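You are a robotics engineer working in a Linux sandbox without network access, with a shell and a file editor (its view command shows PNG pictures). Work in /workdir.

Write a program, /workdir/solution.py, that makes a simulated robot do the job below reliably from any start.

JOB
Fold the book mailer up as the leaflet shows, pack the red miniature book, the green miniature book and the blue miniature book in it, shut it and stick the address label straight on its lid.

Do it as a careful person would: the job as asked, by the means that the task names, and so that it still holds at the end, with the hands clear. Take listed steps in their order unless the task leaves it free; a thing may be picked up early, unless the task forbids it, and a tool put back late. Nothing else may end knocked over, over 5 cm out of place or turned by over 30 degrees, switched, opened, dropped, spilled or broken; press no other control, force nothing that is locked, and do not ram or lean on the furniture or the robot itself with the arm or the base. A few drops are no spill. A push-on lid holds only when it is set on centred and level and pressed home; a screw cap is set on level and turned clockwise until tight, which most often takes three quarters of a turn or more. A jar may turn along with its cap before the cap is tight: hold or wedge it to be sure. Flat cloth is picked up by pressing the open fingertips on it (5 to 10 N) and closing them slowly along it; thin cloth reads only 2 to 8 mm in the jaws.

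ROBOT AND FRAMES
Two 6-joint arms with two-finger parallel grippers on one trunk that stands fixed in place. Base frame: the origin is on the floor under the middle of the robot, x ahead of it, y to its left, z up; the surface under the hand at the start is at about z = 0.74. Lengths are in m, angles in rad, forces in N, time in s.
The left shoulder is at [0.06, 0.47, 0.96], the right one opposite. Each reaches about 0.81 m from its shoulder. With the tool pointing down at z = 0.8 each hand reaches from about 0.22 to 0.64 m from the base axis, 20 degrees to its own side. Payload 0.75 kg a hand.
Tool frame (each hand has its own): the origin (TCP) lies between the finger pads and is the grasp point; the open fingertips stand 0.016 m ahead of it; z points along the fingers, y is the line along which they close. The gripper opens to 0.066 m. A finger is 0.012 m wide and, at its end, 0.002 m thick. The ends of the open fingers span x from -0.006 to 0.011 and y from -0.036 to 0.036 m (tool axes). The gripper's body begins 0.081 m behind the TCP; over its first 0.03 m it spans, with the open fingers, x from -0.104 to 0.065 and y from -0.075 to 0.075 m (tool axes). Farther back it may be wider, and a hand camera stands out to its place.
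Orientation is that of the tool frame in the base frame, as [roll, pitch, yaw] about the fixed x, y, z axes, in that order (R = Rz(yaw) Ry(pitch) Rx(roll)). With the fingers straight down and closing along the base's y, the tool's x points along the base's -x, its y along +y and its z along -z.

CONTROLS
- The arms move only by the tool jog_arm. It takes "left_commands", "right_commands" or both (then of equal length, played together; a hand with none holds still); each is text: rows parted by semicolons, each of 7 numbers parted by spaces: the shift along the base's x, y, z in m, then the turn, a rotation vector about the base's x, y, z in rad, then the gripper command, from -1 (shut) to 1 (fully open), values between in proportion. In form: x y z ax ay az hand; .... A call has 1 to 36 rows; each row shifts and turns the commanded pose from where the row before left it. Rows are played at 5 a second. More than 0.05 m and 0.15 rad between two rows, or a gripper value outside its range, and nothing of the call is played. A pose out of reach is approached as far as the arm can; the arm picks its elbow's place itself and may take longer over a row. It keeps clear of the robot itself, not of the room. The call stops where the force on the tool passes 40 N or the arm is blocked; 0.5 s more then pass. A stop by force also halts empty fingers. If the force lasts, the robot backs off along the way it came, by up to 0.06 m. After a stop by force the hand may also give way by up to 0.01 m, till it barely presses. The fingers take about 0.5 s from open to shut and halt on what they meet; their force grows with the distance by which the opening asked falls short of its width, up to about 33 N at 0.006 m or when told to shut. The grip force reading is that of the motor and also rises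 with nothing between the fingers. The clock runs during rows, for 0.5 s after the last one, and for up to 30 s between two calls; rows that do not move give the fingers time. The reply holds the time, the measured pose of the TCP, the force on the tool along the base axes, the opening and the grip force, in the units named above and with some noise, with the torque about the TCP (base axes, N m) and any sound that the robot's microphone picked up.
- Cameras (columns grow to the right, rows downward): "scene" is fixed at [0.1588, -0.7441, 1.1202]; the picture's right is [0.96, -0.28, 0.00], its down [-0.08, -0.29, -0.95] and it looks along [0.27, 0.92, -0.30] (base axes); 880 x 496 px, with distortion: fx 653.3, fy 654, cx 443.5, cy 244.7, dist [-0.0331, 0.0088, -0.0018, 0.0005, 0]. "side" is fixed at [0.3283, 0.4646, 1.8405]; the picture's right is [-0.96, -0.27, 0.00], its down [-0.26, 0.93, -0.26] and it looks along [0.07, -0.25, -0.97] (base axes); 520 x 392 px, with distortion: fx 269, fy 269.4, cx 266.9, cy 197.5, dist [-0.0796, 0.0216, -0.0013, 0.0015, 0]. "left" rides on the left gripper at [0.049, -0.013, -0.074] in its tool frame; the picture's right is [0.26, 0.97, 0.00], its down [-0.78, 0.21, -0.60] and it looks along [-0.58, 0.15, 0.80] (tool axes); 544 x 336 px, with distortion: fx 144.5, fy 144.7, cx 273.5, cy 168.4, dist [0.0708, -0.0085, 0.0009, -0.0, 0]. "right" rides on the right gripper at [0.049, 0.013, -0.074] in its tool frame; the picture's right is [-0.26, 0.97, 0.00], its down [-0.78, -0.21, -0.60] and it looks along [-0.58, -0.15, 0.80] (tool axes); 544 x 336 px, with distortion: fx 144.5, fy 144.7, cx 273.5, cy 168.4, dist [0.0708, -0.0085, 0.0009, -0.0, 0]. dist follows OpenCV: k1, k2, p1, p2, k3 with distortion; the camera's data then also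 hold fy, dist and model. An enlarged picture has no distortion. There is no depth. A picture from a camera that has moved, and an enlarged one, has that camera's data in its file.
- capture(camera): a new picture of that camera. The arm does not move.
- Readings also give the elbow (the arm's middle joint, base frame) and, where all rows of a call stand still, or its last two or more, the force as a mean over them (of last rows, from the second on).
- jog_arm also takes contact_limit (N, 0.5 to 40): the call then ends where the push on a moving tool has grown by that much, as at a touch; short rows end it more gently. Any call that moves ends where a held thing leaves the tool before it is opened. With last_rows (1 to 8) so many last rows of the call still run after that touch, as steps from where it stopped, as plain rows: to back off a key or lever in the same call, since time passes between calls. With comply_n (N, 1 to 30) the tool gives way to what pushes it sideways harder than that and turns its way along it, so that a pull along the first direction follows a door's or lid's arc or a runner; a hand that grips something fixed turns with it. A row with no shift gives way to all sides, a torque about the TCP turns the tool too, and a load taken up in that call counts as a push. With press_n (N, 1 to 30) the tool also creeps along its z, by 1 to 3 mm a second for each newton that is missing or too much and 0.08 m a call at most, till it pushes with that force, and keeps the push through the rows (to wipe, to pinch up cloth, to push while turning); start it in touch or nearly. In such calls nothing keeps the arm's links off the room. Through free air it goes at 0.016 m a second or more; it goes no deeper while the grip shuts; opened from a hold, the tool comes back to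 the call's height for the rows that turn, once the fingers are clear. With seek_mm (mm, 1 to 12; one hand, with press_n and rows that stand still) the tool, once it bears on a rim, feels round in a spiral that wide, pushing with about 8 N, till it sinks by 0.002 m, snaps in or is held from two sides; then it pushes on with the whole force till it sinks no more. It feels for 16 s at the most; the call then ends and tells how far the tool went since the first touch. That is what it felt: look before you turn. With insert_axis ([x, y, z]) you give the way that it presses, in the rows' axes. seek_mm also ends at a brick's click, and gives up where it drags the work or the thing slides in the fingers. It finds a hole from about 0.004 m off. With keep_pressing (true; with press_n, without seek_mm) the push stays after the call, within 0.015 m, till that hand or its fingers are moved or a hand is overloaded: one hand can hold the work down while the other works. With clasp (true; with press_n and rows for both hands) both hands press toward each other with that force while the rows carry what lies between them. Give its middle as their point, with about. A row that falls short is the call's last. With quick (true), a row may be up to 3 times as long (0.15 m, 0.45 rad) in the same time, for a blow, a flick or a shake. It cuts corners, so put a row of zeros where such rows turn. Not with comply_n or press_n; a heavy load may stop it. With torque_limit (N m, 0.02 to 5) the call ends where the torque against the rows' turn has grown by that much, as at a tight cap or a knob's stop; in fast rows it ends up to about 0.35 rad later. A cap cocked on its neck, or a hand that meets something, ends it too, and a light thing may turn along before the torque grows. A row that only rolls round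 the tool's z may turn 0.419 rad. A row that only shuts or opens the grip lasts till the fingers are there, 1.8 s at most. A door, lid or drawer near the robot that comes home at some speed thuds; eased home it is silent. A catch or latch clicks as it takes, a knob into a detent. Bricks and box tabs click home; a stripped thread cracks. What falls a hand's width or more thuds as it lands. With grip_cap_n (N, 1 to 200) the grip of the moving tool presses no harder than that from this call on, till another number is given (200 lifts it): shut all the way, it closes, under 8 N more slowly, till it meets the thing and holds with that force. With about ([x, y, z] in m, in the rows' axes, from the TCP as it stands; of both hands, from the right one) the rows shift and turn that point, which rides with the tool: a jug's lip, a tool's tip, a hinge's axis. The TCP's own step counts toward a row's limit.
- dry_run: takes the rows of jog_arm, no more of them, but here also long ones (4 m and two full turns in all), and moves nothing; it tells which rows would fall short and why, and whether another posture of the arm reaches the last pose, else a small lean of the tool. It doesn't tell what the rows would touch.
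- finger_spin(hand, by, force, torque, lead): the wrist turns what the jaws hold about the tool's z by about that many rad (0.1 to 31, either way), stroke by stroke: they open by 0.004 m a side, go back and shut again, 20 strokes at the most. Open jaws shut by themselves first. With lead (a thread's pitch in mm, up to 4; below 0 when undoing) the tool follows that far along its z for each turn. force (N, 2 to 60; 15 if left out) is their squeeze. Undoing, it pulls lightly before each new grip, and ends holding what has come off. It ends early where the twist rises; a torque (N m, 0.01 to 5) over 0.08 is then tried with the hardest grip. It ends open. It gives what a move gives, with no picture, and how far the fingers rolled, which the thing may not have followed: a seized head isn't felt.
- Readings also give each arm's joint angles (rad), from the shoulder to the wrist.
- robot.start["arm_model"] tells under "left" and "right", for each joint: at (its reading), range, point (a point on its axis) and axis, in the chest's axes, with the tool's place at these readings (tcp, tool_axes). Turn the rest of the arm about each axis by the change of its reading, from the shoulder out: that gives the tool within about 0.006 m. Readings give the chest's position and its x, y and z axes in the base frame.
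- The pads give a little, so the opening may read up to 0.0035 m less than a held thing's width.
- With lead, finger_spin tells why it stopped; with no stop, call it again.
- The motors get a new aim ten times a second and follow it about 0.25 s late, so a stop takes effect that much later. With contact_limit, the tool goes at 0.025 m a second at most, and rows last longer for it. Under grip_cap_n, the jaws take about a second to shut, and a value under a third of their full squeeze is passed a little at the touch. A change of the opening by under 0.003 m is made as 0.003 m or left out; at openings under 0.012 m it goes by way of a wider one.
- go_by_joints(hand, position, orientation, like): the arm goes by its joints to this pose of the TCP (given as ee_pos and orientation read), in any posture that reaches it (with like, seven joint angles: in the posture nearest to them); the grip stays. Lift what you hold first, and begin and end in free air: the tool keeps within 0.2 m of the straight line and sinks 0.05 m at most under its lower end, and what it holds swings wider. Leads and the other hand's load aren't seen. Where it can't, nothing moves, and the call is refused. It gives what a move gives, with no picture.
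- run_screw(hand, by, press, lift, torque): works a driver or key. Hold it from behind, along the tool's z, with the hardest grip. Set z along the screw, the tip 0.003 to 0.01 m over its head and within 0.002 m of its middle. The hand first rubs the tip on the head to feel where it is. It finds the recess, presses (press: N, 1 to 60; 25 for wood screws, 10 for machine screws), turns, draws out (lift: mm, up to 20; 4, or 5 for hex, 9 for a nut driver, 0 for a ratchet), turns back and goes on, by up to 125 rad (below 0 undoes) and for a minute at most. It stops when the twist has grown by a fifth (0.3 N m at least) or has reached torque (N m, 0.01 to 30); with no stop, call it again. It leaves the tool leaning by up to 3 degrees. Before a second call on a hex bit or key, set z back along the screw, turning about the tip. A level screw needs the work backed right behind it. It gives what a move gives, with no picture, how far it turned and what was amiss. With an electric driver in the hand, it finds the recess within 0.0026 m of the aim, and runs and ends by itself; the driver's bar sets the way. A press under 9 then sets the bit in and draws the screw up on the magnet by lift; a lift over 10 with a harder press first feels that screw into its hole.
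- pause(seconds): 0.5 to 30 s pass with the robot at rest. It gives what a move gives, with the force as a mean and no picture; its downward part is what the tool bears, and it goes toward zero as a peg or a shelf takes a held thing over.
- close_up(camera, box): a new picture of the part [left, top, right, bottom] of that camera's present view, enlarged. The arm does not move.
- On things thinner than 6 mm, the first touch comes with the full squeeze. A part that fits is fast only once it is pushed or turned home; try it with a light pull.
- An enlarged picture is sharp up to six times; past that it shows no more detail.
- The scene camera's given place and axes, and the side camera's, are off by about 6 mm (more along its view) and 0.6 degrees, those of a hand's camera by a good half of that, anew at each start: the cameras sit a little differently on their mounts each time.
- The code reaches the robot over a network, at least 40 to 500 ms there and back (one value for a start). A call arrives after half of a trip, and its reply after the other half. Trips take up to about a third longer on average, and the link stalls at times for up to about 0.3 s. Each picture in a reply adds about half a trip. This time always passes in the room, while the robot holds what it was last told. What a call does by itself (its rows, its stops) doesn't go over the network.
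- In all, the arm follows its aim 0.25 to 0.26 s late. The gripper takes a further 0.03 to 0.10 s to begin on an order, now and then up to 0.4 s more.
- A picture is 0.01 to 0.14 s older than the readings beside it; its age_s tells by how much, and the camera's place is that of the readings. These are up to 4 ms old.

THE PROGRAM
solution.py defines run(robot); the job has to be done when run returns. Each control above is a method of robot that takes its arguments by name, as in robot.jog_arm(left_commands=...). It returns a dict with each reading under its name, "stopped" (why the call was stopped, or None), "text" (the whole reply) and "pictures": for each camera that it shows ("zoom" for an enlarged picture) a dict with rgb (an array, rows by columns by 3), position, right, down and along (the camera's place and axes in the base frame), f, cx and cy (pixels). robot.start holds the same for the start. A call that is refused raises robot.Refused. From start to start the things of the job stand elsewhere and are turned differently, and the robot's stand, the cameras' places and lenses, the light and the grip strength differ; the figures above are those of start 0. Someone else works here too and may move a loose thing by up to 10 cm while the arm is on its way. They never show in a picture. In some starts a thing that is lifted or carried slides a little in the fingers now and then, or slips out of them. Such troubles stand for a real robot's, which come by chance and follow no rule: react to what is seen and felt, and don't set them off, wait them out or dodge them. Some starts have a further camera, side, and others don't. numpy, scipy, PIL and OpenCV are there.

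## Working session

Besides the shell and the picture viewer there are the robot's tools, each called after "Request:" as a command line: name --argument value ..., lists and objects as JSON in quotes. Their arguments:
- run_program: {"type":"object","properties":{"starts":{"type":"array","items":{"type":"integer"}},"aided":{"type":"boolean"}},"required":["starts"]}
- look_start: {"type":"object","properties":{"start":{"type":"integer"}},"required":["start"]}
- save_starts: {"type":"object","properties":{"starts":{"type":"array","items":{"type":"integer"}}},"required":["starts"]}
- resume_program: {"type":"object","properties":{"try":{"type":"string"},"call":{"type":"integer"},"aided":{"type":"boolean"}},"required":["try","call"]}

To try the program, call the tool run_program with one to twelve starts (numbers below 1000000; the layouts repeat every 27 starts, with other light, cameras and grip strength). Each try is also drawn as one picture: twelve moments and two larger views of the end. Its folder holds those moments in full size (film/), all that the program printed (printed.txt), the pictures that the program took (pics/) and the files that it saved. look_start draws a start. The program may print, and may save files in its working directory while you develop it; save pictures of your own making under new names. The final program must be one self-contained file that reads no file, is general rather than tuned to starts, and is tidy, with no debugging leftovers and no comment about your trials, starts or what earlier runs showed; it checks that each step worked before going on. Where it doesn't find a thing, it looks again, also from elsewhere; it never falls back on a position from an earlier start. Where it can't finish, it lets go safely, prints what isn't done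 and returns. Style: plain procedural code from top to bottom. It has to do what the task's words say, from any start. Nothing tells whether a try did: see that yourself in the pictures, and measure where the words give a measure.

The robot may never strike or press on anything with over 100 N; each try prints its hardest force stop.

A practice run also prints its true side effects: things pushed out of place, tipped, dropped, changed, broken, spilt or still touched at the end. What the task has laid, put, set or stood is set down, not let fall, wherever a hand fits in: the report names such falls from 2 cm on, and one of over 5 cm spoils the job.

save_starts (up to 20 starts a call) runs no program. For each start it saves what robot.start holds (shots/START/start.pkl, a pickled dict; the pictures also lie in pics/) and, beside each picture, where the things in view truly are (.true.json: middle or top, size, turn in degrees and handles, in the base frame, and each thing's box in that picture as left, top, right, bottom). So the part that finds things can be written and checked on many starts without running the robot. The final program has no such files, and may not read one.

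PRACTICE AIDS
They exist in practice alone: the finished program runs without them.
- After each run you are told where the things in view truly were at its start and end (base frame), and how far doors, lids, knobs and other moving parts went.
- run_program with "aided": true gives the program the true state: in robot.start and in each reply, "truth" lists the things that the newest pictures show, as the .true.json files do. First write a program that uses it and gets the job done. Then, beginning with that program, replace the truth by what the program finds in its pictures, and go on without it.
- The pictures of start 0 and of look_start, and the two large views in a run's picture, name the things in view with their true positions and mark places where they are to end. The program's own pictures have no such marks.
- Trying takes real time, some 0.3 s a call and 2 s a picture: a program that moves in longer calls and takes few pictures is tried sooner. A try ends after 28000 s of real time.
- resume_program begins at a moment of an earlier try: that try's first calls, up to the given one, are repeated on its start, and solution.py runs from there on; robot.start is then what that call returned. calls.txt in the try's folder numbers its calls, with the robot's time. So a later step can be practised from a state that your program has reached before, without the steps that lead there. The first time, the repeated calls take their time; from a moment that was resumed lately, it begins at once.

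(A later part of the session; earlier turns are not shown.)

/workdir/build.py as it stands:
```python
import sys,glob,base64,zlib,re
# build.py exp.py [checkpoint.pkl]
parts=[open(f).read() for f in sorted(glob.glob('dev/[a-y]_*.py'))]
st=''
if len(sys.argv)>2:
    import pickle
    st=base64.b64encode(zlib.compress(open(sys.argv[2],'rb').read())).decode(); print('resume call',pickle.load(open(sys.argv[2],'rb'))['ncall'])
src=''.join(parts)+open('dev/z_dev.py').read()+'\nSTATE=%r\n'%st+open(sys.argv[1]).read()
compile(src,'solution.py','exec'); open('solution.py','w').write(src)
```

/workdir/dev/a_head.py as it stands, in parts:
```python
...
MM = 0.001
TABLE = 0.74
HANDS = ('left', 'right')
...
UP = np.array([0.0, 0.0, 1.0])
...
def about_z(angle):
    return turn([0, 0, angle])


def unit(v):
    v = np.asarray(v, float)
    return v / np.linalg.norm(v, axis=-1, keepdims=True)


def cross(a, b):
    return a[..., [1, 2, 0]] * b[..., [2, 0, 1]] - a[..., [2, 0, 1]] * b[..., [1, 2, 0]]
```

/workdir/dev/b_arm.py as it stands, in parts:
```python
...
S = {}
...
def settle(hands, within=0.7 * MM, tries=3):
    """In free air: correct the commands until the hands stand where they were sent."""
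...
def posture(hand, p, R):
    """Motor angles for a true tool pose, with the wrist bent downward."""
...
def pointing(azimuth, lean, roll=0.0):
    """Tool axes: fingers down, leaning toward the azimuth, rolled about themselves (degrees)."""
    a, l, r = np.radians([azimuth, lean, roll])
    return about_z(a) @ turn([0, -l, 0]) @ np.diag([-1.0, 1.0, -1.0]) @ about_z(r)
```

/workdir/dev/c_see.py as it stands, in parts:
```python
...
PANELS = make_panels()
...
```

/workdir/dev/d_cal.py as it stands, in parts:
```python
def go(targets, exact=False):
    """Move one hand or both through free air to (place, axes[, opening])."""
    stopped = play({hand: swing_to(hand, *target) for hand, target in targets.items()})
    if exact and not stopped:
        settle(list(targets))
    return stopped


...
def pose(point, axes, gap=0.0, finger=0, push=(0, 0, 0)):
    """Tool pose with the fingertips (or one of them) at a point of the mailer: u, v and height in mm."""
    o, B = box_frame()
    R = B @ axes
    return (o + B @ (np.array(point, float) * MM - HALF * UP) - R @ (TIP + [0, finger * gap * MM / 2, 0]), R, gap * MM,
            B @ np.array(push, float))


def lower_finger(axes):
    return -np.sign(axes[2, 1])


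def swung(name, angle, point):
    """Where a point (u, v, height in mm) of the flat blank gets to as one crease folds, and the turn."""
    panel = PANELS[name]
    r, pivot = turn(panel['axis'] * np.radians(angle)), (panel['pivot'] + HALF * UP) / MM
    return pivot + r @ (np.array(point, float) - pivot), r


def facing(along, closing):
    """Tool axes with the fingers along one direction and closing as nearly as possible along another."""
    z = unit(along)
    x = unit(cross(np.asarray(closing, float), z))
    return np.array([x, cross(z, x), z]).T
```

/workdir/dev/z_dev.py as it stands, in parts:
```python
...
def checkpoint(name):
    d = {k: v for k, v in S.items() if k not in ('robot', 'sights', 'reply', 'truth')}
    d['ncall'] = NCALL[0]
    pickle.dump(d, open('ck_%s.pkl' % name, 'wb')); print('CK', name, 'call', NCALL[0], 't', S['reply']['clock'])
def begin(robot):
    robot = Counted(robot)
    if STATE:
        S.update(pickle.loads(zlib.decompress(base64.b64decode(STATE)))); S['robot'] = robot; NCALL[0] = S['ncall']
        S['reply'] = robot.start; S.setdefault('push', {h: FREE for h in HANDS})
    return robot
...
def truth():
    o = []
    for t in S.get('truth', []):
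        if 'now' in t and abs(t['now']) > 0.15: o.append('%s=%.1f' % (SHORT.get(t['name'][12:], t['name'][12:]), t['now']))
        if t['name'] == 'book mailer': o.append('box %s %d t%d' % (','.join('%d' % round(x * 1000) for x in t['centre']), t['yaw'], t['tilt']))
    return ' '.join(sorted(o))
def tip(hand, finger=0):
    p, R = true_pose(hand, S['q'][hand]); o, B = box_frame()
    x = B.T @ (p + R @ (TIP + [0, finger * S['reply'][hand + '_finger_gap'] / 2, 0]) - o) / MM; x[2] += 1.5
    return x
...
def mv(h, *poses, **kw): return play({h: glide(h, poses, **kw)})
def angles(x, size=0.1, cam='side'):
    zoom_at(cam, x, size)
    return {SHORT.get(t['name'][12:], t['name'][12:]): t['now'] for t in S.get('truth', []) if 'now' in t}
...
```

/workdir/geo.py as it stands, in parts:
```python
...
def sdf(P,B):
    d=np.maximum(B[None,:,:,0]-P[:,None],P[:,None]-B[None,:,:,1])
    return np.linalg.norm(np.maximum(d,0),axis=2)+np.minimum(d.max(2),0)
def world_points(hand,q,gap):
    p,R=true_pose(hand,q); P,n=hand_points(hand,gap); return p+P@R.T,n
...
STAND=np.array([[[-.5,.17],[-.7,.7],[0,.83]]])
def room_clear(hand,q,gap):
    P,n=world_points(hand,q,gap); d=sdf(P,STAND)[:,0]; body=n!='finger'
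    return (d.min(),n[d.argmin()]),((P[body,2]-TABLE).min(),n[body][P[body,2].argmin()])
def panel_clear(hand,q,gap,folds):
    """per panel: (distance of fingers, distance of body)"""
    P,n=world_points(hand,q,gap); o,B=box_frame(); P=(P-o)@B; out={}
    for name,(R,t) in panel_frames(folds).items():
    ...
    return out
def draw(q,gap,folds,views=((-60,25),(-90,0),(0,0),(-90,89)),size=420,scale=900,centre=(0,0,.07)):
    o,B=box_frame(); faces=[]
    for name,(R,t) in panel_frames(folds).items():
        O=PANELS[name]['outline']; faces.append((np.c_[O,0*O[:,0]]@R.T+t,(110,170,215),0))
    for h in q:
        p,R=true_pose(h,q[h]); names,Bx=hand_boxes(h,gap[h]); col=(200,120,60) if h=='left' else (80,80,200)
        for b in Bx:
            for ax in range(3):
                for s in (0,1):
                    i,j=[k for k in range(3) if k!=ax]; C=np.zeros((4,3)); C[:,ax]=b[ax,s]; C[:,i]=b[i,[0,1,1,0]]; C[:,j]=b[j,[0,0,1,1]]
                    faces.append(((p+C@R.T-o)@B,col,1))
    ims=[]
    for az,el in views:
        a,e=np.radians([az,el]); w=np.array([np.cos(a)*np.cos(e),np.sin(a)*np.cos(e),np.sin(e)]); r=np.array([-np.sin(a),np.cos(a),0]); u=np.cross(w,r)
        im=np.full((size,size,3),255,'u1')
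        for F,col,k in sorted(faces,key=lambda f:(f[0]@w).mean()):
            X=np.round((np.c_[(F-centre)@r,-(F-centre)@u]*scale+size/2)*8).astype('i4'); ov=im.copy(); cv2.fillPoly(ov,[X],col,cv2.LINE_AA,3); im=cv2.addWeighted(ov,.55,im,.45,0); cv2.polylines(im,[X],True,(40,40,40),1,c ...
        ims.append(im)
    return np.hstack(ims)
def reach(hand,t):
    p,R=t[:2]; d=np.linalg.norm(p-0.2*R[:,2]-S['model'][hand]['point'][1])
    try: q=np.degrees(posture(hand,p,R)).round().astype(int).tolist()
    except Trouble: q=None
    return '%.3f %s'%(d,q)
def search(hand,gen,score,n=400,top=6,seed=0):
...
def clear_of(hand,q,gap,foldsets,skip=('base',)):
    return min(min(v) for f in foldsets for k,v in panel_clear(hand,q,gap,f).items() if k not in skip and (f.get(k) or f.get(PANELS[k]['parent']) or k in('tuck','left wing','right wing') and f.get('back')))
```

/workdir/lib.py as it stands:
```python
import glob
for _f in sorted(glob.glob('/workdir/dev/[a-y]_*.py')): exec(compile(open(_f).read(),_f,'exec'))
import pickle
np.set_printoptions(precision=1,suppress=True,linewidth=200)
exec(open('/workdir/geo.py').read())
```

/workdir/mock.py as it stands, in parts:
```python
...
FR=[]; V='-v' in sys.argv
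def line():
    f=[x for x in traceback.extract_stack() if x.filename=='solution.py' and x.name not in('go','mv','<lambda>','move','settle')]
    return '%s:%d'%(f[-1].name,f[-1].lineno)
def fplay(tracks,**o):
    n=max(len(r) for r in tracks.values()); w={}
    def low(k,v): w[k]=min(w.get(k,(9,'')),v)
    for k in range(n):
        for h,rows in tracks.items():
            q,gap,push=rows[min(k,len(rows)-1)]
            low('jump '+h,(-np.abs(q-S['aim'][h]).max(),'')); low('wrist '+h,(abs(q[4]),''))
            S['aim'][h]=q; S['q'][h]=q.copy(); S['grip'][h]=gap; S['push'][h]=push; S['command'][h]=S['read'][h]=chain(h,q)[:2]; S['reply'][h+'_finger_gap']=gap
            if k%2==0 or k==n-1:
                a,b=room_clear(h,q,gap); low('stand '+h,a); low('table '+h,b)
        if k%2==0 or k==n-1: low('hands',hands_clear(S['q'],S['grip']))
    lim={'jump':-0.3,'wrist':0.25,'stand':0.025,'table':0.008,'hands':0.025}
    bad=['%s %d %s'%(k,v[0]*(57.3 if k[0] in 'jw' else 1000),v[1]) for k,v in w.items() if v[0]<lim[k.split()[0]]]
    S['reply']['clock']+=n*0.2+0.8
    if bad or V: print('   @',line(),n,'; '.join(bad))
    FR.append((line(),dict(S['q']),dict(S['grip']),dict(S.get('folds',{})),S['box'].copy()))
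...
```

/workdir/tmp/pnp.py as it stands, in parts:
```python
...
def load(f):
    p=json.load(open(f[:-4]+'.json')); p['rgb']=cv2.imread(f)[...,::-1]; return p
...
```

View /workdir/tmp/a.png

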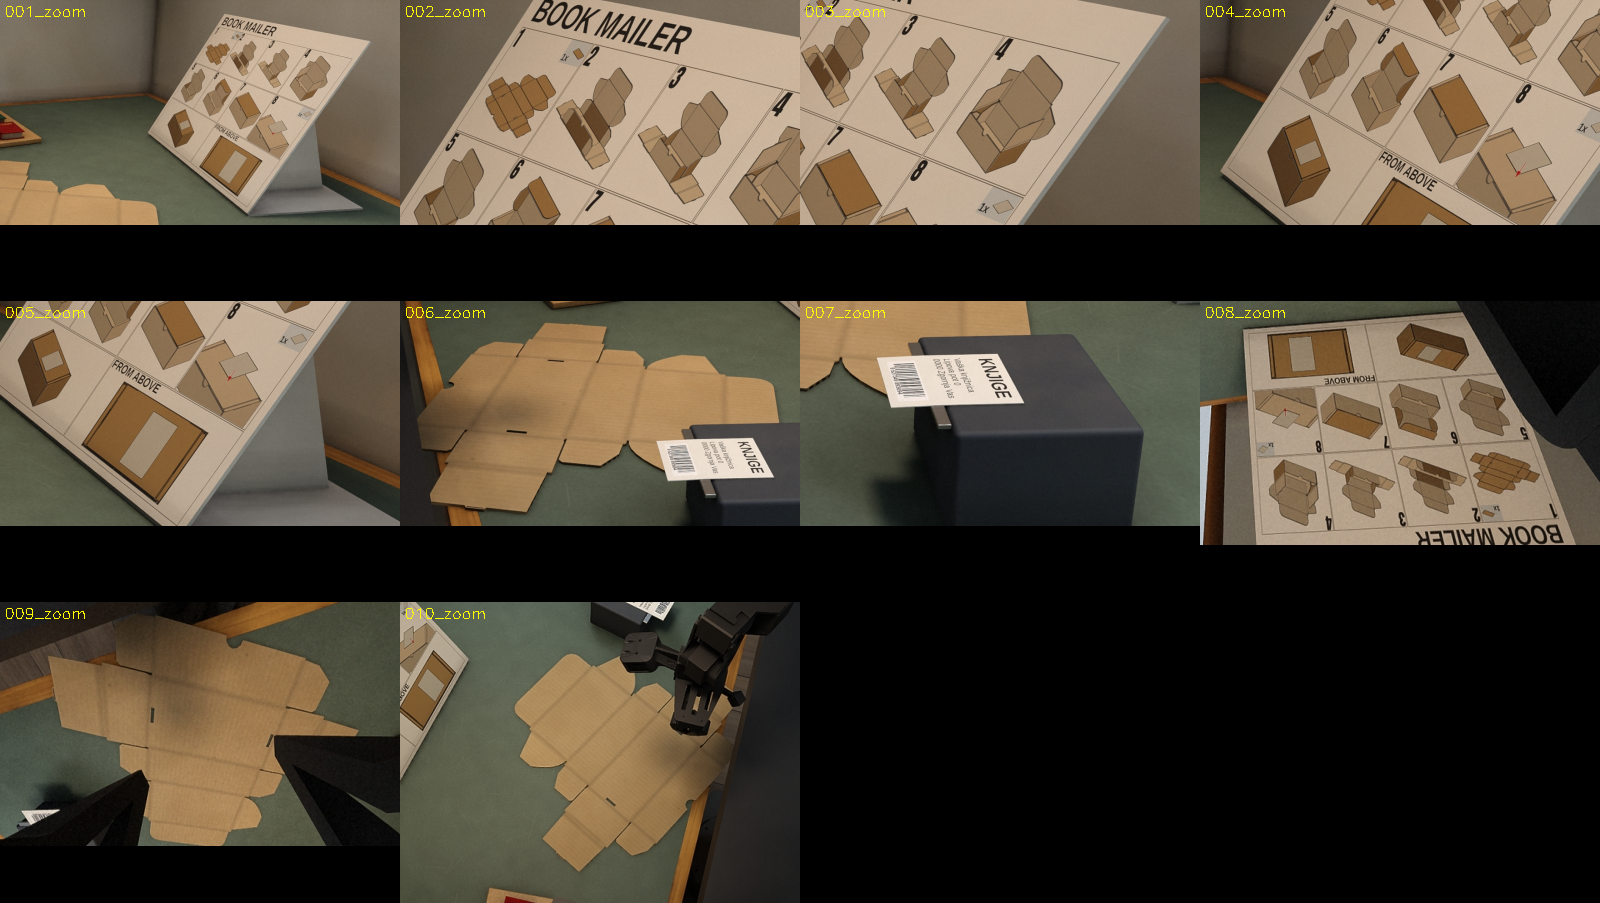

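```bash
cd /workdir && cat > tmp/s1.py <<'E'
exec(open('lib.py').read())
S.update(pickle.load(open('runs/008_start15/ck_cal.pkl','rb')))
for box in ((.338,.037,-91),(.375,.0,-90),(.375,.08,-90)):
  S['box']=np.array([box[0],box[1],np.radians(box[2])])
  F=[dict(back=a,lid=12) for a in (60,90,110)]
  for u,v,az,lean,roll in ((80,-25,150,28,0),(80,-25,150,28,90),(80,-25,150,28,-90),(80,-25,180,40,0),(80,-25,170,35,90),(80,-25,110,35,0),(80,-25,110,35,30),(80,-25,120,30,30),(80,-25,140,62,0),(60,-20,110,38,0)):
    t=pose((u,v,4),pointing(az,lean,roll))
    try: q=posture('right',*t[:2])
    except Trouble: print('x'); continue
    print((u,v,az,lean,roll),reach('right',t),'%.0f'%(1000*clear_of('right',q,0,F)),[round(x[0]*1000) for x in room_clear('right',q,0)])
E
python3 tmp/s1.py
```

```text
(80, -25, 150, 28, 0) 0.398 [59, 34, 109, -2, 10, 0] -0 [36, 50]
(80, -25, 150, 28, 90) 0.395 [59, 34, 110, 0, 9, 87] -1 [54, 48]
(80, -25, 150, 28, -90) 0.395 [60, 34, 110, -4, 9, -88] -1 [4, 48]
(80, -25, 180, 40, 0) 0.386 [49, 36, 112, 91, 25, -126] -1 [65, 30]
(80, -25, 170, 35, 90) 0.384 [52, 35, 112, 85, 16, -19] -1 [70, 35]
(80, -25, 110, 35, 0) 0.413 [70, 37, 105, -65, 30, 105] 3 [28, 38]
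(80, -25, 110, 35, 30) 0.411 [70, 37, 106, -65, 30, 135] 3 [32, 43]
(80, -25, 120, 30, 30) 0.408 [66, 36, 106, -54, 23, 113] 2 [39, 51]
x
(60, -20, 110, 38, 0) 0.428 [71, 40, 101, -68, 33, 108] -1 [29, 33]
(80, -25, 150, 28, 0) 0.389 [51, 33, 111, 25, 10, -34] -0 [75, 50]
(80, -25, 150, 28, 90) 0.386 [51, 33, 112, 28, 10, 52] -1 [94, 48]
(80, -25, 150, 28, -90) 0.385 [52, 33, 112, 26, 9, -125] -1 [42, 48]
(80, -25, 180, 40, 0) 0.388 [41, 36, 111, 83, 30, -126] -1 [105, 30]
(80, -25, 170, 35, 90) 0.383 [44, 35, 112, 80, 21, -22] -1 [109, 35]
(80, -25, 110, 35, 0) 0.392 [63, 35, 111, -73, 25, 107] 3 [63, 38]
(80, -25, 110, 35, 30) 0.390 [62, 35, 111, -74, 25, 138] 3 [65, 43]
(80, -25, 120, 30, 30) 0.391 [59, 34, 111, -58, 17, 110] 2 [77, 51]
x
(60, -20, 110, 38, 0) 0.406 [64, 38, 107, -77, 27, 111] -1 [59, 33]
(80, -25, 150, 28, 0) 0.454 [57, 41, 94, 3, 18, -7] -0 [75, 50]
(80, -25, 150, 28, 90) 0.451 [57, 41, 95, 4, 18, 81] -1 [94, 48]
(80, -25, 150, 28, -90) 0.451 [58, 41, 95, 2, 17, -96] -1 [42, 48]
(80, -25, 180, 40, 0) 0.444 [49, 43, 97, 72, 27, -106] -1 [105, 30]
(80, -25, 170, 35, 90) 0.442 [51, 41, 97, 58, 19, 7] -1 [109, 35]
(80, -25, 110, 35, 0) 0.464 [67, 44, 91, -54, 32, 89] 3 [63, 38]
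(80, -25, 110, 35, 30) 0.463 [67, 44, 92, -55, 32, 120] 3 [65, 43]
(80, -25, 120, 30, 30) 0.462 [64, 42, 92, -40, 27, 95] 2 [77, 51]
(80, -25, 140, 62, 0) 0.382 [62, 45, 113, -164, 42, 171] 32 [14, -10]
(60, -20, 110, 38, 0) 0.479 [68, 47, 87, -58, 34, 92] -1 [59, 33]
```

```bash
cd /workdir && cat > tmp/s1.py <<'E'
exec(open('lib.py').read())
S.update(pickle.load(open('runs/008_start15/ck_cal.pkl','rb')))
for box in ((.338,.037,-91),(.375,.0,-90),(.375,.08,-90)):
  S['box']=np.array([box[0],box[1],np.radians(box[2])])
  for u,v,az,lean,roll,top in ((80,-25,150,15,0,85),(80,-25,150,15,45,85),(80,-25,150,15,-45,85),(80,-25,120,15,0,85),(190,-10,150,5,0,110),(190,-10,150,5,45,110),(190,-10,150,5,90,110),(190,-10,180,15,0,110),(160,-20,150,12,60,110)):
    F=[dict(back=a,lid=12) for a in (60,top)]
    t=pose((u,v,4),pointing(az,lean,roll))
    try: q=posture('right',*t[:2])
    except Trouble: print('x'); continue
    print((u,v,az,lean,roll),reach('right',t),'%.0f'%(1000*clear_of('right',q,0,F)),[round(x[0]*1000) for x in room_clear('right',q,0)])
E
python3 tmp/s1.py
```

```text
(80, -25, 150, 15, 0) 0.443 [59, 37, 97, -1, 32, -1] 5 [50, 70]
(80, -25, 150, 15, 45) 0.442 [59, 37, 97, 0, 32, 43] 1 [63, 74]
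(80, -25, 150, 15, -45) 0.442 [59, 37, 97, -1, 32, -46] 8 [48, 70]
(80, -25, 120, 15, 0) 0.451 [62, 38, 95, -15, 36, 43] -0 [53, 70]
(190, -10, 150, 5, 0) 0.398 [49, 31, 109, 1, 37, -12] -1 [73, 83]
(190, -10, 150, 5, 45) 0.397 [49, 30, 109, 1, 37, 32] 0 [85, 85]
(190, -10, 150, 5, 90) 0.395 [49, 30, 110, 1, 36, 77] 2 [88, 87]
(190, -10, 180, 15, 0) 0.374 [45, 29, 115, 22, 29, -65] 9 [79, 70]
(160, -20, 150, 12, 60) 0.388 [52, 30, 111, 3, 28, 49] -1 [74, 77]
(80, -25, 150, 15, 0) 0.434 [52, 36, 100, 4, 31, -13] 5 [87, 70]
(80, -25, 150, 15, 45) 0.433 [52, 36, 100, 4, 31, 32] 1 [101, 74]
(80, -25, 150, 15, -45) 0.432 [52, 36, 100, 3, 30, -57] 8 [85, 70]
(80, -25, 120, 15, 0) 0.438 [56, 36, 98, -13, 33, 34] -0 [92, 70]
(190, -10, 150, 5, 0) 0.399 [41, 31, 108, 2, 37, -22] -1 [112, 83]
(190, -10, 150, 5, 45) 0.399 [41, 31, 108, 2, 37, 22] 0 [125, 85]
(190, -10, 150, 5, 90) 0.397 [41, 31, 109, 2, 37, 67] 2 [128, 87]
(190, -10, 180, 15, 0) 0.380 [36, 29, 113, 23, 32, -75] 9 [120, 70]
(160, -20, 150, 12, 60) 0.387 [44, 30, 112, 7, 28, 36] -1 [113, 77]
(80, -25, 150, 15, 0) 0.500 [58, 46, 80, 0, 41, -4] 5 [87, 70]
(80, -25, 150, 15, 45) 0.499 [57, 45, 80, 1, 40, 40] 1 [101, 74]
(80, -25, 150, 15, -45) 0.498 [58, 45, 80, 0, 40, -49] 8 [85, 70]
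(80, -25, 120, 15, 0) 0.506 [61, 47, 78, -11, 44, 36] -0 [92, 70]
(190, -10, 150, 5, 0) 0.457 [49, 38, 93, 1, 45, -14] -1 [112, 83]
(190, -10, 150, 5, 45) 0.456 [49, 38, 93, 1, 45, 31] 0 [125, 85]
(190, -10, 150, 5, 90) 0.454 [48, 38, 94, 1, 44, 76] 2 [128, 87]
(190, -10, 180, 15, 0) 0.433 [45, 36, 100, 18, 36, -61] 9 [120, 70]
(160, -20, 150, 12, 60) 0.446 [51, 37, 96, 3, 36, 47] -1 [113, 77]
```

```bash
cd /workdir && cat > tmp/s1.py <<'E'
exec(open('lib.py').read())
S.update(pickle.load(open('runs/008_start15/ck_cal.pkl','rb')))
S['box']=np.array([.35,.04,np.radians(-90)])
def gen(u,v,az,lean,roll): return pose((u,v,4),pointing(az,lean,roll))
gen.range=[(150,215),(-20,30),(120,220),(0,35),(-120,120)]
F=[dict(back=a,lid=12) for a in (85,112)]
search('right',gen,lambda q,g:min(clear_of('right',q,0,F),0.04-abs(q[3])*0.005),n=200)
gen.range=[(40,85),(-32,0),(100,200),(0,40),(-120,120)]
F=[dict(back=a,lid=12) for a in (60,80)]
search('right',gen,lambda q,g:min(clear_of('right',q,0,F),0.04-abs(q[3])*0.005),n=200)
E
time python3 tmp/s1.py
```

```text
37 [215, 9, 220, 30, 80] [30, 38, 100, 37, 54, -48]
37 [210, 20, 220, 33, 89] [28, 41, 96, 39, 58, -41]
37 [211, 13, 220, 33, 86] [29, 40, 98, 40, 57, -44]
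37 [204, 19, 220, 34, 73] [29, 42, 96, 40, 58, -57]
36 [209, 13, 219, 33, 85] [29, 40, 99, 40, 56, -45]
36 [210, 16, 220, 34, 79] [28, 41, 97, 40, 58, -52]
37 [72, -6, 103, 27, 70] [65, 41, 94, -39, 35, 151]
36 [79, -7, 103, 27, 120] [65, 40, 96, -41, 34, -158]
36 [77, -7, 102, 27, 119] [65, 40, 95, -41, 35, -158]
36 [73, -5, 114, 28, 77] [63, 39, 98, -42, 27, 150]
36 [78, -5, 100, 28, 118] [65, 41, 95, -42, 36, -155]
36 [78, -2, 100, 29, 120] [65, 41, 95, -45, 36, -151]
real	0m8.341s
user	0m8.496s
sys	0m0.037s
```

```bash
cd /workdir && cat >> dev/z_dev.py <<'E'
def show(x=(0,30,40),size=0.16):
    a=angles(x,size); return ' '.join('%s=%.1f'%kv for kv in sorted(a.items()) if abs(kv[1])>0.15)+' |'+truth().split('box')[-1]
E
cat > exp/e12.py <<'E'
def run(robot):
    robot=begin(robot)
    H=pointing(115,27,60); A=pointing(0,10,-90); f=lower_finger(A)
    go({'right':pose((72,-8,25),H)[:3],'left':pose((-149,174,12),A,50,f)[:3]})
    mv('right',pose((72,-8,6),H),pose((72,-8,4),H,push=(0,0,-18))); settle(['left'])
    P=lambda u,w,N=0: pose((u-58.7,174,w),A,50,f,(N,-0.3*N,0))
    mv('left',P(-89.5,3),P(-89.5,0),P(-87.3,0,4),P(-87.3,0,4),P(-87.3,1,4),P(-87.3,2,4),P(-87.3,4,4),P(-87.3,16,4),speed=0.02); print('lift',tip('left',f),show())
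    mv('left',P(-87.3,7,4),P(-95,7),speed=0.03); print('rest',tip('left',f),show())
    U=pointing(0,40,-90)
    P=lambda u,w,N=0: pose((u,232,w),U,60,f,(N,0,0))
    mv('left',pose((-154,174,20),A,50,f),speed=0.1); go({'left':P(-95,12)[:3]},True)
    mv('left',P(-93,3),P(-92,1),P(-80,1,3),P(-68,1,3),P(-68,1,3),speed=0.02); print('under',tip('left',f),show())
    def arc(a,u=-66):
        h=-14*max(0,1-a/70)-5*min(1,a/90)
        x,r=swung('back',a,(u,232,h)); return pose(x,facing(U[:,2],-f*r[:,2]),60,f)
    last=6
    for top,back in ((45,0),(85,55),(105,70),(115,80),(122,90)):
        mv('left',*[arc(a) for a in np.linspace(last,top,6)],speed=0.1); print(top,tip('left',f),show((0,60,90)))
        if back: mv('left',*[arc(a) for a in np.linspace(top,back,4)],speed=0.1); print('  back',show((0,60,90)))
        last=back if back else top
        if top==85:
            mv('right',pose((72,-8,20),H),speed=0.1); H=pointing(200,28,80); go({'right':pose((200,10,25),H)[:3]})
            mv('right',pose((200,10,6),H),pose((200,10,4),H,push=(0,0,-18)))
    mv('left',arc(last,-130),speed=0.1); print('off',show((0,60,90))); checkpoint('back')
E
python3 build.py exp/e12.py runs/008_start15/ck_cal.pkl && python3 mock.py -q
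```

```text
resume call 21
time 50.00000000000003
```

Request:
resume_program --try "008_start15" --call 21 --aided true

```text
start 15: the program ran to its end; ended at 97 s after 39 calls; force stops 1, the hardest at 59 N; side effects: parcel label feed is still touched; parcel label is still touched; picture: runs/023_start15/film.png
truly, at the start (base frame, m): book mailer middle [0.338, 0.037, 0.741], turned -91.0 degrees; miniature book middle [0.586, 0.341, 0.76], turned 4.0 degrees; book mailer inside top [0.342, 0.036, 0.743], turned -91.0 degrees; miniature book middle [0.572, 0.448, 0.76], turned 7.0 degrees; miniature book middle [0.559, 0.555, 0.76], turned 10.0 degrees; address label middle [0.358, -0.263, 0.815], turned -94.0 degrees; book mailer back wall middle [0.422, 0.036, 0.741], turned to -0.0 degrees (shut 90.0, open 0.0); book mailer right outer wall middle [0.337, -0.098, 0.741], turned to -0.0 degrees (shut 90.0, open 0.0); book mailer front wall middle [0.256, 0.037, 0.741], turned to 0.0 degrees (shut 90.0, open 0.0); book mailer right back ear middle [0.419, -0.087, 0.741], turned to 0.0 degrees (shut 90.0, open 0.0); book mailer right front ear middle [0.256, -0.085, 0.741], turned to -0.0 degrees (shut 90.0, open 0.0); book mailer right wall top middle [0.337, -0.133, 0.741], turned to -0.0 degrees (shut 90.0, open 0.0); book mailer lid middle [0.503, 0.035, 0.741], turned to -0.0 degrees (shut 90.0, open 0.0); book mailer right inner wall middle [0.336, -0.167, 0.741], turned to -0.0 degrees (shut 90.0, open 0.0); book mailer right lid wing middle [0.502, -0.08, 0.741], turned to 0.0 degrees (shut 90.0, open 0.0); book mailer left outer wall middle [0.34, 0.172, 0.741], turned to -0.0 degrees (shut 90.0, open 0.0)
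truly, at the end (base frame, m): book mailer middle [0.344, 0.033, 0.741], turned -95.0 degrees; miniature book middle [0.586, 0.341, 0.76], turned 4.0 degrees; book mailer inside top [0.348, 0.033, 0.743], turned -95.0 degrees; miniature book middle [0.572, 0.448, 0.76], turned 7.0 degrees; miniature book middle [0.559, 0.555, 0.76], turned 10.0 degrees; address label middle [0.358, -0.263, 0.815], turned -94.0 degrees; book mailer right inner wall middle [0.328, -0.17, 0.742], turned to -0.0 degrees (shut 90.0, open 0.0); book mailer right wall top middle [0.331, -0.136, 0.742], turned to -0.0 degrees (shut 90.0, open 0.0); book mailer right outer wall middle [0.333, -0.102, 0.742], turned to 0.0 degrees (shut 90.0, open 0.0); book mailer right back ear middle [0.416, -0.096, 0.742], turned to 0.0 degrees (shut 90.0, open 0.0); label feeder middle [0.401, -0.266, 0.777], turned -94.0 degrees; book mailer right front ear middle [0.253, -0.083, 0.742], turned to 0.0 degrees (shut 90.0, open 0.0); book mailer right lid wing middle [0.499, -0.095, 0.742], turned to 0.0 degrees (shut 90.0, open 0.0); book mailer left outer wall middle [0.355, 0.168, 0.742], turned to 0.0 degrees (shut 90.0, open 0.0); book mailer left wall top middle [0.357, 0.202, 0.742], turned to -0.0 degrees (shut 90.0, open 0.0); book mailer back wall middle [0.427, 0.026, 0.741], turned to 0.0 degrees (shut 90.0, open 0.0)
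truly, parts that move: book mailer back wall turns from 90 (shut) to 0 (open) degrees: -0 at the start, -0 to -0 on the way, 0 at the end; book mailer right outer wall turns from 90 (shut) to 0 (open) degrees: -0 at the start, -0 to -0 on the way, 0 at the end; book mailer front wall turns from 90 (shut) to 0 (open) degrees: 0 at the start, 0 to 0 on the way, 0 at the end; book mailer right back ear turns from 90 (shut) to 0 (open) degrees: 0 at the start, 0 to 0 on the way, 0 at the end; book mailer right front ear turns from 90 (shut) to 0 (open) degrees: -0 at the start, -0 to -0 on the way, 0 at the end; book mailer right wall top turns from 90 (shut) to 0 (open) degrees: -0 at the start, -0 to -0 on the way, -0 at the end; book mailer lid turns from 90 (shut) to 0 (open) degrees: -0 at the start, -0 to 0.1 on the way, 0 at the end; book mailer right inner wall turns from 90 (shut) to 0 (open) degrees: -0 at the start, -0 to -0 on the way, -0 at the end
lift [-124.4  166.5   21.5] Lw=0.4 | 339,37,741 -91 t0
rest [-156.3  173.     2.8] Lw=0.4 | 339,37,741 -91 t0
under [-69.7 232.6   1.8] Lw=0.4 | 345,35,741 -95 t0
45 [-66.4 184.3 123.2] Lw=0.4 | 345,35,741 -95 t0
85 [-65.5  73.4 181.9]  | 345,35,741 -95 t0
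  back Lw=0.4 | 345,35,741 -95 t0
stopped: stopped in row 4 (right hand): the force on the tool passed its limit at 59 N (the readings are from after the stop); the commanded pose is now the measured one
105 [-63.6   7.7 184.1]  | 344,33,741 -95 t0
  back Lw=0.4 | 344,33,741 -95 t0
115 [-65.  -23.9 174.2]  | 344,33,741 -95 t0
  back  | 344,33,741 -95 t0
122 [-64.5 -40.3 165.2]  | 344,33,741 -95 t0
  back  | 344,33,741 -95 t0
off  | 344,33,741 -95 t0
CK back call 60 t 96.3
```

```bash
cd /workdir && python3 - <<'E'
s=open('geo.py').read()
s=s.replace('''    P,n=world_points(hand,q,gap); d=sdf(P,STAND)[:,0]; body=n!='finger'
    return (d.min(),n[d.argmin()]),((P[body,2]-TABLE).min(),n[body][P[body,2].argmin()])''','''    P,n=world_points(hand,q,gap); d=sdf(P,STAND)[:,0]; body=n!='finger'
    low=((P[body,2]-TABLE).min(),n[body][P[body,2].argmin()])
    for name,(x,y,yaw,a,b,h) in OBST.items():
        e=sdf((P-[x,y,TABLE])@about_z(np.radians(yaw)),np.array([[[-a/2,a/2],[-b/2,b/2],[0,h]]]))[:,0]; low=min(low,(e.min(),n[e.argmin()]+'-'+name))
    return (d.min(),n[d.argmin()]),low''')
s=s.replace("STAND=","OBST={'feeder':(.395,-.266,-94,.12,.135,.076),'board':(.572,.448,7,.12,.32,.028)}\nSTAND=",1)
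open('geo.py','w').write(s)
s=open('mock.py').read()
s=s.replace("""        if k%2==0 or k==n-1: low('hands'""","""            if k==n-1 and S.get('folds'):
                for name,v in panel_clear(h,q,gap,S['folds']).items(): low('card '+h,(v[1],name))
        if k%2==0 or k==n-1: low('hands'""").replace("'hands':0.025}","'hands':0.02,'card':0.006}")
s=s.replace("k[0] in 'jw'","k[0] in 'jw'")
open('mock.py','w').write(s)
E
cat > exp/e13.py <<'E'
def edge_pose(name,a,point,axes,gap,N=0,out=0,down=0):
    """lower finger at an edge point as the crease folds; N pushes toward the hinge"""
    P=PANELS[name]; inward=unit(cross(P['axis'],UP))*-1
    inward=inward*np.sign(inward@(P['pivot']/MM-np.array(point)*np.abs(inward)))
    x,r=swung(name,a,np.array(point)-out*inward)
    return pose(x,axes,gap,lower_finger(axes),N*r@inward-down*UP)
def run(robot):
    robot=begin(robot); S['folds']={}
    H=pointing(170,20,60); A=pointing(0,10,-90); f=lower_finger(A)
    E=lambda a,N=0,out=0,down=0: edge_pose('left wing',a,(-146,174,0),A,50,N,out,down)
    go({'right':pose((60,170,25),H)[:3],'left':pose((-151,174,12),A,50,f)[:3]})
    mv('right',pose((60,170,6),H),pose((60,170,4),H,push=(-3,0,-22))); settle(['left'])
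    mv('left',pose((-150,174,3),A,50,f),E(0,0,3,1),E(0,3,0,2),E(0,9,0,1),E(0,9),*[E(a,9) for a in (2,5,10,15,20,25)],speed=0.02); print('lift',tip('left',f),show())
    mv('left',E(14,5),E(8,0,8),speed=0.03); print('rest',tip('left',f),show())
    U=pointing(0,40,-90); H2=pointing(112,32,50)
    P=lambda u,w,N=0: pose((u,180,w),U,60,f,(N,0,0))
    mv('right',pose((60,170,25),H),speed=0.1); go({'left':P(-152,12)[:3],'right':pose((70,-18,25),H2)[:3]},True)
    mv('right',pose((70,-18,6),H2),pose((70,-18,4),H2,push=(0,0,-22)))
    mv('left',P(-150,3),P(-148,1),P(-134,1),P(-134,1),speed=0.02); print('under',tip('left',f),show())
    def arc(a):
        k=np.clip(a/90,0,1); u=np.interp(a,[0,30,70,90],[-130,-125,-100,-85]); h=np.interp(a,[0,10,40,90],[-8,-16,-16,-2])
        x,r=swung('back',a,(u,180,h)); return pose(x,facing(pointing(0,40+22*k)[:,2],-f*r[:,2]),60,f)
    for a0,a1 in ((5,30),(40,60),(70,92)):
        S['folds']=dict(back=a1)
        mv('left',*[arc(a) for a in np.linspace(a0,a1,4)],speed=0.08); print(a1,tip('left',f),show((0,60,90)))
    def low(a,v=102):
        x,r=swung('back',a,(-85,v,-1)); return pose(x,facing(pointing(0,62)[:,2],-f*r[:,2]),60,f)
    mv('left',low(80,180),low(70),speed=0.08); print('low',tip('left',f),show((0,60,90)))
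    for a in (100,108,116):
        S['folds']=dict(back=a)
        mv('left',low(a)); print(a,tip('left',f),show((0,60,90)))
        mv('left',low(a-35)); print('  back',show((0,60,90)))
    S['folds']=dict(back=90); t=low(75)
    mv('left',(t[0]-0.1*t[1][:,2],*t[1:]),speed=0.1); print('off',show((0,60,90))); checkpoint('back')
E
python3 build.py exp/e13.py runs/016_start15/ck_drag.pkl && python3 mock.py -q 6 9 12
```

```text
resume call 30
time 0.0Traceback (most recent call last):
  File "solution.py", line 545, in go
    stopped = play({hand: swing_to(hand, *target) for hand, target in targets.items()})
                          ~~~~~~~~^^^^^^^^^^^^^^^
  File "solution.py", line 260, in swing_to
    q0, q1 = S['aim'][hand], posture(hand, p, R)
                             ~~~~~~~^^^^^^^^^^^^
  File "solution.py", line 255, in posture
    raise Trouble('the %s hand cannot reach %s' % (hand, np.round(p, 3)))
sol.Trouble: the right hand cannot reach [ 0.5 -0.   0.8]
Traceback (most recent call last):
  File "/workdir/mock.py", line 41, in <module>
    S['box']=FR[i][4]; ims.append(draw(*FR[i][1:4]))
             ~~^^^
IndexError: list index out of range
```

```bash
cd /workdir && sed -i 's/H=pointing(170,20,60)/H=pointing(140,25,20)/; s/(60,170,/(75,165,/g' exp/e13.py && python3 build.py exp/e13.py runs/016_start15/ck_drag.pkl && python3 mock.py -q 6 11 16
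```

```text
resume call 30
   @ run:710 7 card left 3 left wing
   @ run:714 6 card left 5 left wing
   @ run:714 6 card left 0 left wing
   @ run:714 6 card left 4 left wing
time 45.400000000000006
```

View /workdir/tmp/a.png

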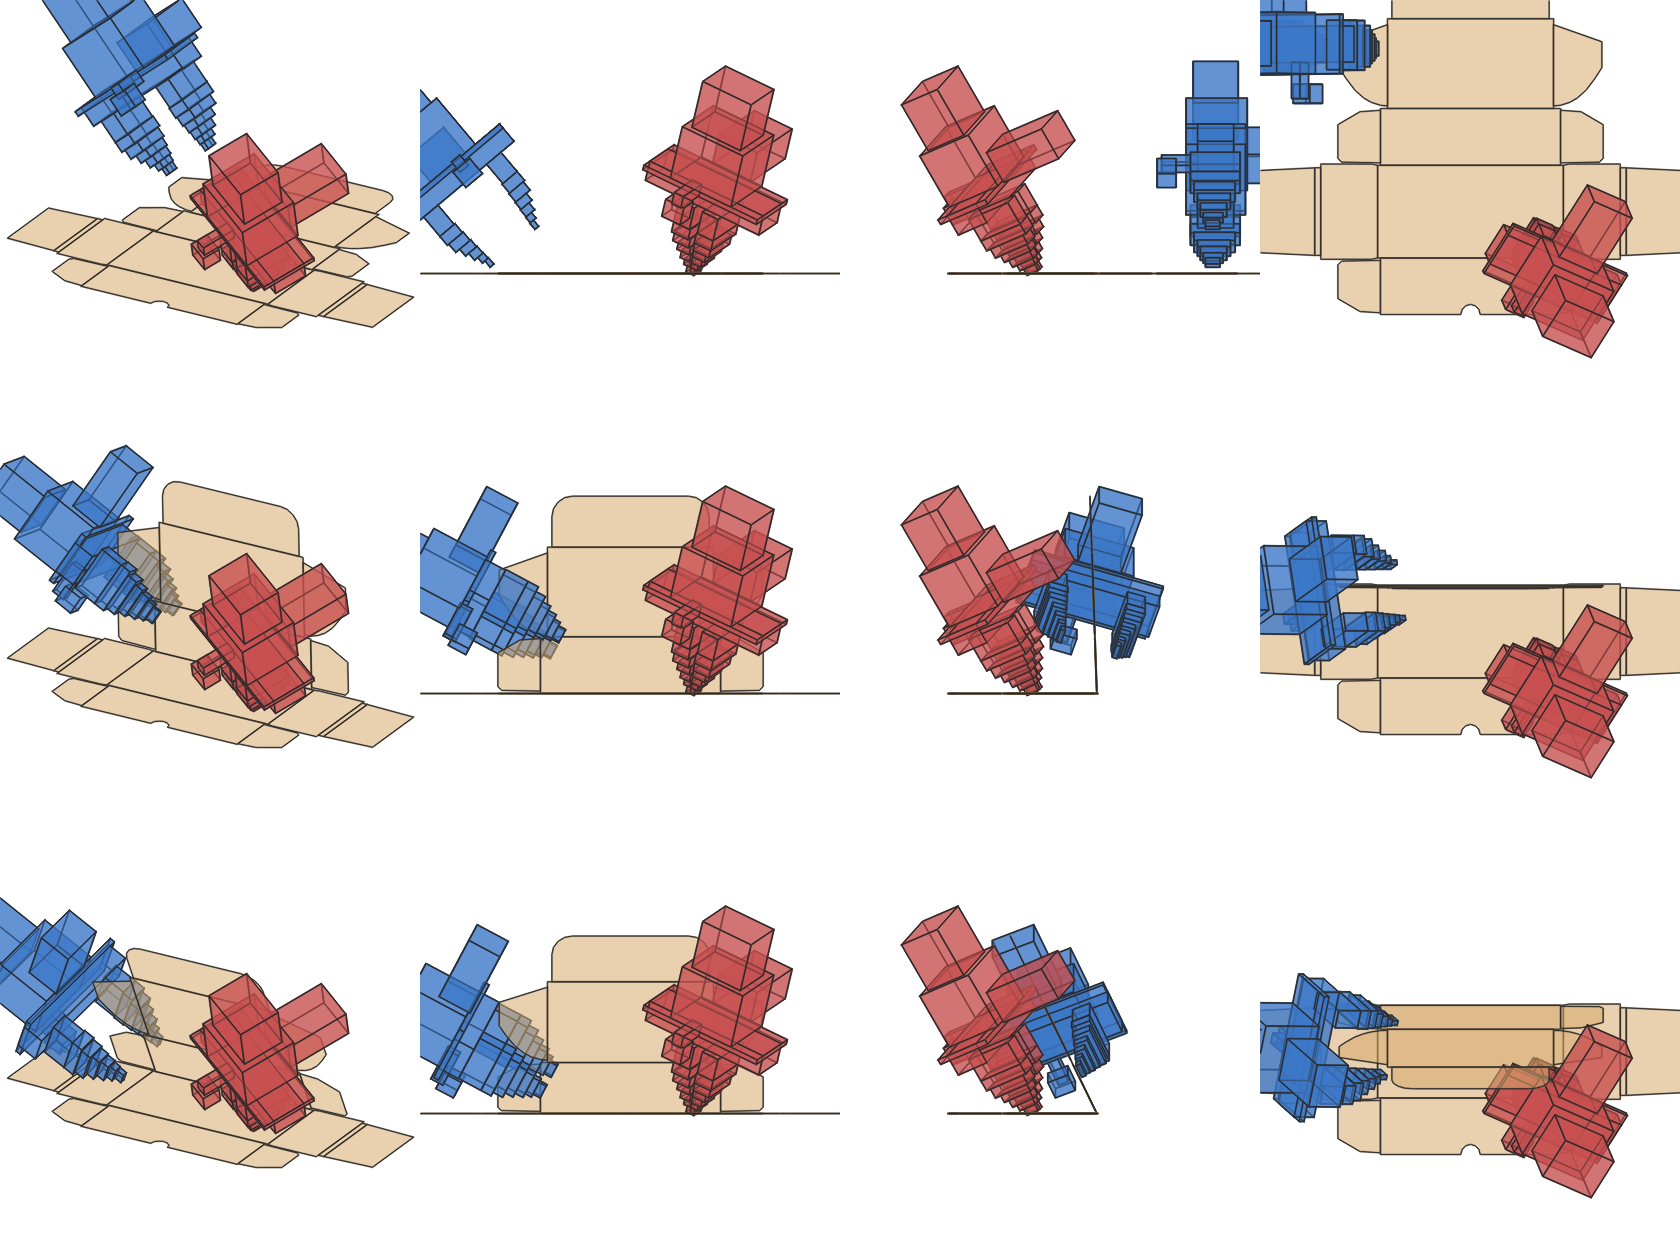

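```bash
cd /workdir && python3 - <<'E'
s=open('mock.py').read()
s=s.replace("""            if k==n-1 and S.get('folds'):
                for name,v in panel_clear(h,q,gap,S['folds']).items(): low('card '+h,(v[1],name))
""","""        if k==n-1 and S.get('folds'):
            for h in HANDS:
                for name,v in panel_clear(h,S['q'][h],S['grip'][h],S['folds']).items(): low('card '+h,(v[1],name))
""")
open('mock.py','w').write(s)
s=open('geo.py').read()
s=s.replace("size=420,scale=900","size=300,scale=700")
open('geo.py','w').write(s)
E
sed -i 's/H2=pointing(112,32,50)/H2=pointing(105,30,-80)/; s/pointing(0,62)/pointing(0,70)/; s/40+22\*k/40+30*k/' exp/e13.py && python3 build.py exp/e13.py runs/016_start15/ck_drag.pkl && python3 mock.py -q
```

```text
resume call 30
time 39.400000000000006Traceback (most recent call last):
  File "solution.py", line 713, in run
    mv('left',low(a)); print(a,tip('left',f),show((0,60,90)))
    ~~^^^^^^^^^^^^^^^
  File "solution.py", line 662, in mv
    def mv(h, *poses, **kw): return play({h: glide(h, poses, **kw)})
                                             ~~~~~^^^^^^^^^^^^^^^^
  File "solution.py", line 236, in glide
    raise Trouble('the %s hand cannot reach %s' % (hand, np.round(p, 3)))
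sol.Trouble: the left hand cannot reach [0.4 0.2 0.8]
```

```bash
cd /workdir && python3 - <<'E'
s=open('mock.py').read()
s=s.replace("if bad or V: print('   @',line(),n,'; '.join(bad))","if bad or V: print(len(FR),line(),n,'; '.join(bad),*([h[0]+str(np.degrees(S['q'][h]).round().astype(int).tolist()) for h in tracks] if V else []))")
open('mock.py','w').write(s)
E
python3 mock.py -q -v 2>&1 | grep -v "^  "; python3 -c "
exec(open('lib.py').read())
S.update(pickle.load(open('runs/008_start15/ck_cal.pkl','rb'))); print(np.degrees(S['model']['left']['range']).T)"
```

```text
Traceback (most recent call last):
sol.Trouble: the left hand cannot reach [0.4 0.2 0.8]
0 run:693 15  r[41, 58, 53, 4, 45, 8] l[27, 55, 57, 12, 62, 27]
1 run:694 7  r[41, 60, 53, 5, 43, 7]
2 run:695 18  l[28, 55, 55, 12, 64, 28]
3 run:696 4  l[27, 55, 58, 12, 61, 26]
4 run:699 4  r[41, 58, 53, 4, 45, 8]
5 run:699 12  l[17, 52, 71, 50, 53, -7] r[65, 41, 90, -41, 38, 0]
6 run:700 7  r[65, 43, 90, -43, 36, 3]
7 run:701 9  l[19, 54, 69, 50, 52, -6]
8 run:707 9  l[17, 45, 81, 64, 54, -54]
9 run:707 8  l[18, 35, 98, 78, 56, -93]
10 run:707 8  l[21, 28, 118, 97, 60, -141]
11 run:710 7  l[20, 42, 110, 99, 61, -127]
12 run:713 5  l[21, 42, 116, 103, 61, -162]
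13 run:714 6  l[20, 43, 108, 99, 61, -122]
14 run:713 8  l[21, 42, 117, 104, 62, -171]
15 run:714 6  l[20, 42, 110, 100, 61, -131]
time 39.400000000000006
[[-175. -104.    2. -175. -105. -175.]
 [ 175.   70.  178.  175.  126.  175.]]
```

```bash
cd /workdir && sed -i 's/return pose(x,facing(pointing(0,70)\[:,2\],-f\*r\[:,2\]),60,f)/return pose(x,pointing(-8,68,0),60,f)/' exp/e13.py && python3 build.py exp/e13.py runs/016_start15/ck_drag.pkl && python3 mock.py -q -v 11 14 2>&1 | tail -9
```

```text
resume call 30
11 run:710 7  l[19, 45, 104, 88, 64, -142]
12 run:713 4  l[20, 42, 110, 91, 63, -146]
13 run:714 4  l[19, 46, 103, 88, 64, -141]
14 run:713 5  l[20, 42, 112, 92, 63, -147]
15 run:714 4  l[19, 45, 104, 89, 64, -142]
16 run:713 5 card right 3 lid l[21, 42, 113, 93, 63, -148]
17 run:714 4 card right 3 lid l[19, 44, 106, 89, 63, -143]
18 run:716 6  l[6, 38, 108, 77, 71, -140]
time 43.199999999999974
```

Request:
resume_program --try "016_start15" --call 30 --aided true

```text
start 15: the program ran to its end; ended at 106 s after 39 calls; force stops 0; side effects: parcel is still touched; picture: runs/024_start15/film.png
truly, at the start (base frame, m): book mailer middle [0.338, 0.037, 0.741], turned -91.0 degrees; miniature book middle [0.586, 0.341, 0.76], turned 4.0 degrees; book mailer inside top [0.342, 0.036, 0.743], turned -91.0 degrees; miniature book middle [0.572, 0.448, 0.76], turned 7.0 degrees; miniature book middle [0.559, 0.555, 0.76], turned 10.0 degrees; address label middle [0.358, -0.263, 0.815], turned -94.0 degrees; book mailer back wall middle [0.422, 0.036, 0.741], turned to -0.0 degrees (shut 90.0, open 0.0); book mailer right outer wall middle [0.337, -0.098, 0.741], turned to -0.0 degrees (shut 90.0, open 0.0); book mailer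 front wall middle [0.256, 0.037, 0.741], turned to 0.0 degrees (shut 90.0, open 0.0); book mailer right back ear middle [0.419, -0.087, 0.741], turned to 0.0 degrees (shut 90.0, open 0.0); book mailer right front ear middle [0.256, -0.085, 0.741], turned to -0.0 degrees (shut 90.0, open 0.0); book mailer right wall top middle [0.337, -0.133, 0.741], turned to -0.0 degrees (shut 90.0, open 0.0); book mailer lid middle [0.503, 0.035, 0.741], turned to -0.0 degrees (shut 90.0, open 0.0); book mailer right inner wall middle [0.336, -0.167, 0.741], turned to -0.0 degrees (shut 90.0, open 0.0); book mailer right lid wing middle [0.502, -0.08, 0.741], turned to 0.0 degrees (shut 90.0, open 0.0); book mailer left outer wall middle [0.34, 0.172, 0.741], turned to -0.0 degrees (shut 90.0, open 0.0)
truly, at the end (base frame, m): book mailer middle [0.375, 0.045, 0.741], turned -93.0 degrees; miniature book middle [0.586, 0.341, 0.76], turned 4.0 degrees; book mailer inside top [0.379, 0.045, 0.743], turned -93.0 degrees; miniature book middle [0.572, 0.448, 0.76], turned 7.0 degrees; miniature book middle [0.559, 0.555, 0.76], turned 10.0 degrees; address label middle [0.358, -0.263, 0.815], turned -94.0 degrees; book mailer right outer wall middle [0.369, -0.09, 0.742], turned to 0.0 degrees (shut 90.0, open 0.0); book mailer right front ear middle [0.288, -0.074, 0.742], turned to 0.0 degrees (shut 90.0, open 0.0); book mailer front wall middle [0.292, 0.049, 0.742], turned to 0.0 degrees (shut 90.0, open 0.0); book mailer right wall top middle [0.367, -0.125, 0.742], turned to -0.0 degrees (shut 90.0, open 0.0); book mailer left inner wall middle [0.384, 0.249, 0.742], turned to -0.0 degrees (shut 90.0, open 0.0); book mailer right back ear middle [0.451, -0.081, 0.742], turned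 to 0.1 degrees (shut 90.0, open 0.0); book mailer left back ear middle [0.462, 0.164, 0.742], turned to 0.0 degrees (shut 90.0, open 0.0); book mailer back wall middle [0.458, 0.041, 0.742], turned to 0.0 degrees (shut 90.0, open 0.0); book mailer left outer wall middle [0.381, 0.18, 0.742], turned to 0.0 degrees (shut 90.0, open 0.0); book mailer right inner wall middle [0.366, -0.158, 0.742], turned to -0.0 degrees (shut 90.0, open 0.0)
truly, parts that move: book mailer back wall turns from 90 (shut) to 0 (open) degrees: -0 at the start, -0 to -0 on the way, 0 at the end; book mailer right outer wall turns from 90 (shut) to 0 (open) degrees: -0 at the start, -0 to -0 on the way, 0 at the end; book mailer front wall turns from 90 (shut) to 0 (open) degrees: 0 at the start, 0 to 0 on the way, 0 at the end; book mailer right back ear turns from 90 (shut) to 0 (open) degrees: 0 at the start, 0 to 0.1 on the way, 0.1 at the end; book mailer right front ear turns from 90 (shut) to 0 (open) degrees: -0 at the start, -0 to -0 on the way, 0 at the end; book mailer right wall top turns from 90 (shut) to 0 (open) degrees: -0 at the start, -0 to -0 on the way, -0 at the end; book mailer lid turns from 90 (shut) to 0 (open) degrees: -0 at the start, -0 to -0 on the way, -0 at the end; book mailer right inner wall turns from 90 (shut) to 0 (open) degrees: -0 at the start, -0 to -0 on the way, -0 at the end
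lift [-143.4  170.4   12.2] Lw=13.9 Rw=0.2 | 379,47,742 -91 t0
rest [-153.2  175.4    8.6] Rw=0.2 | 379,47,742 -91 t0
under [-140.8  184.6    1.7]  | 374,46,741 -92 t0
30 [-124.2  172.    49.7]  | 375,45,741 -93 t0
60 [-106.8  128.8  108.3]  | 375,45,741 -93 t0
92 [-83.6  55.1 132.2]  | 375,45,741 -93 t0
low [-85.7  71.7  50.1]  | 375,45,741 -93 t0
100 [-83.5  47.3  52.7]  | 375,45,741 -93 t0
  back  | 375,45,741 -93 t0
108 [-85.4  42.1  51.2]  | 375,45,741 -93 t0
  back  | 375,45,741 -93 t0
116 [-84.7  34.1  49.5]  | 375,45,741 -93 t0
  back  | 375,45,741 -93 t0
off  | 375,45,741 -93 t0
CK back call 69 t 104.9
```

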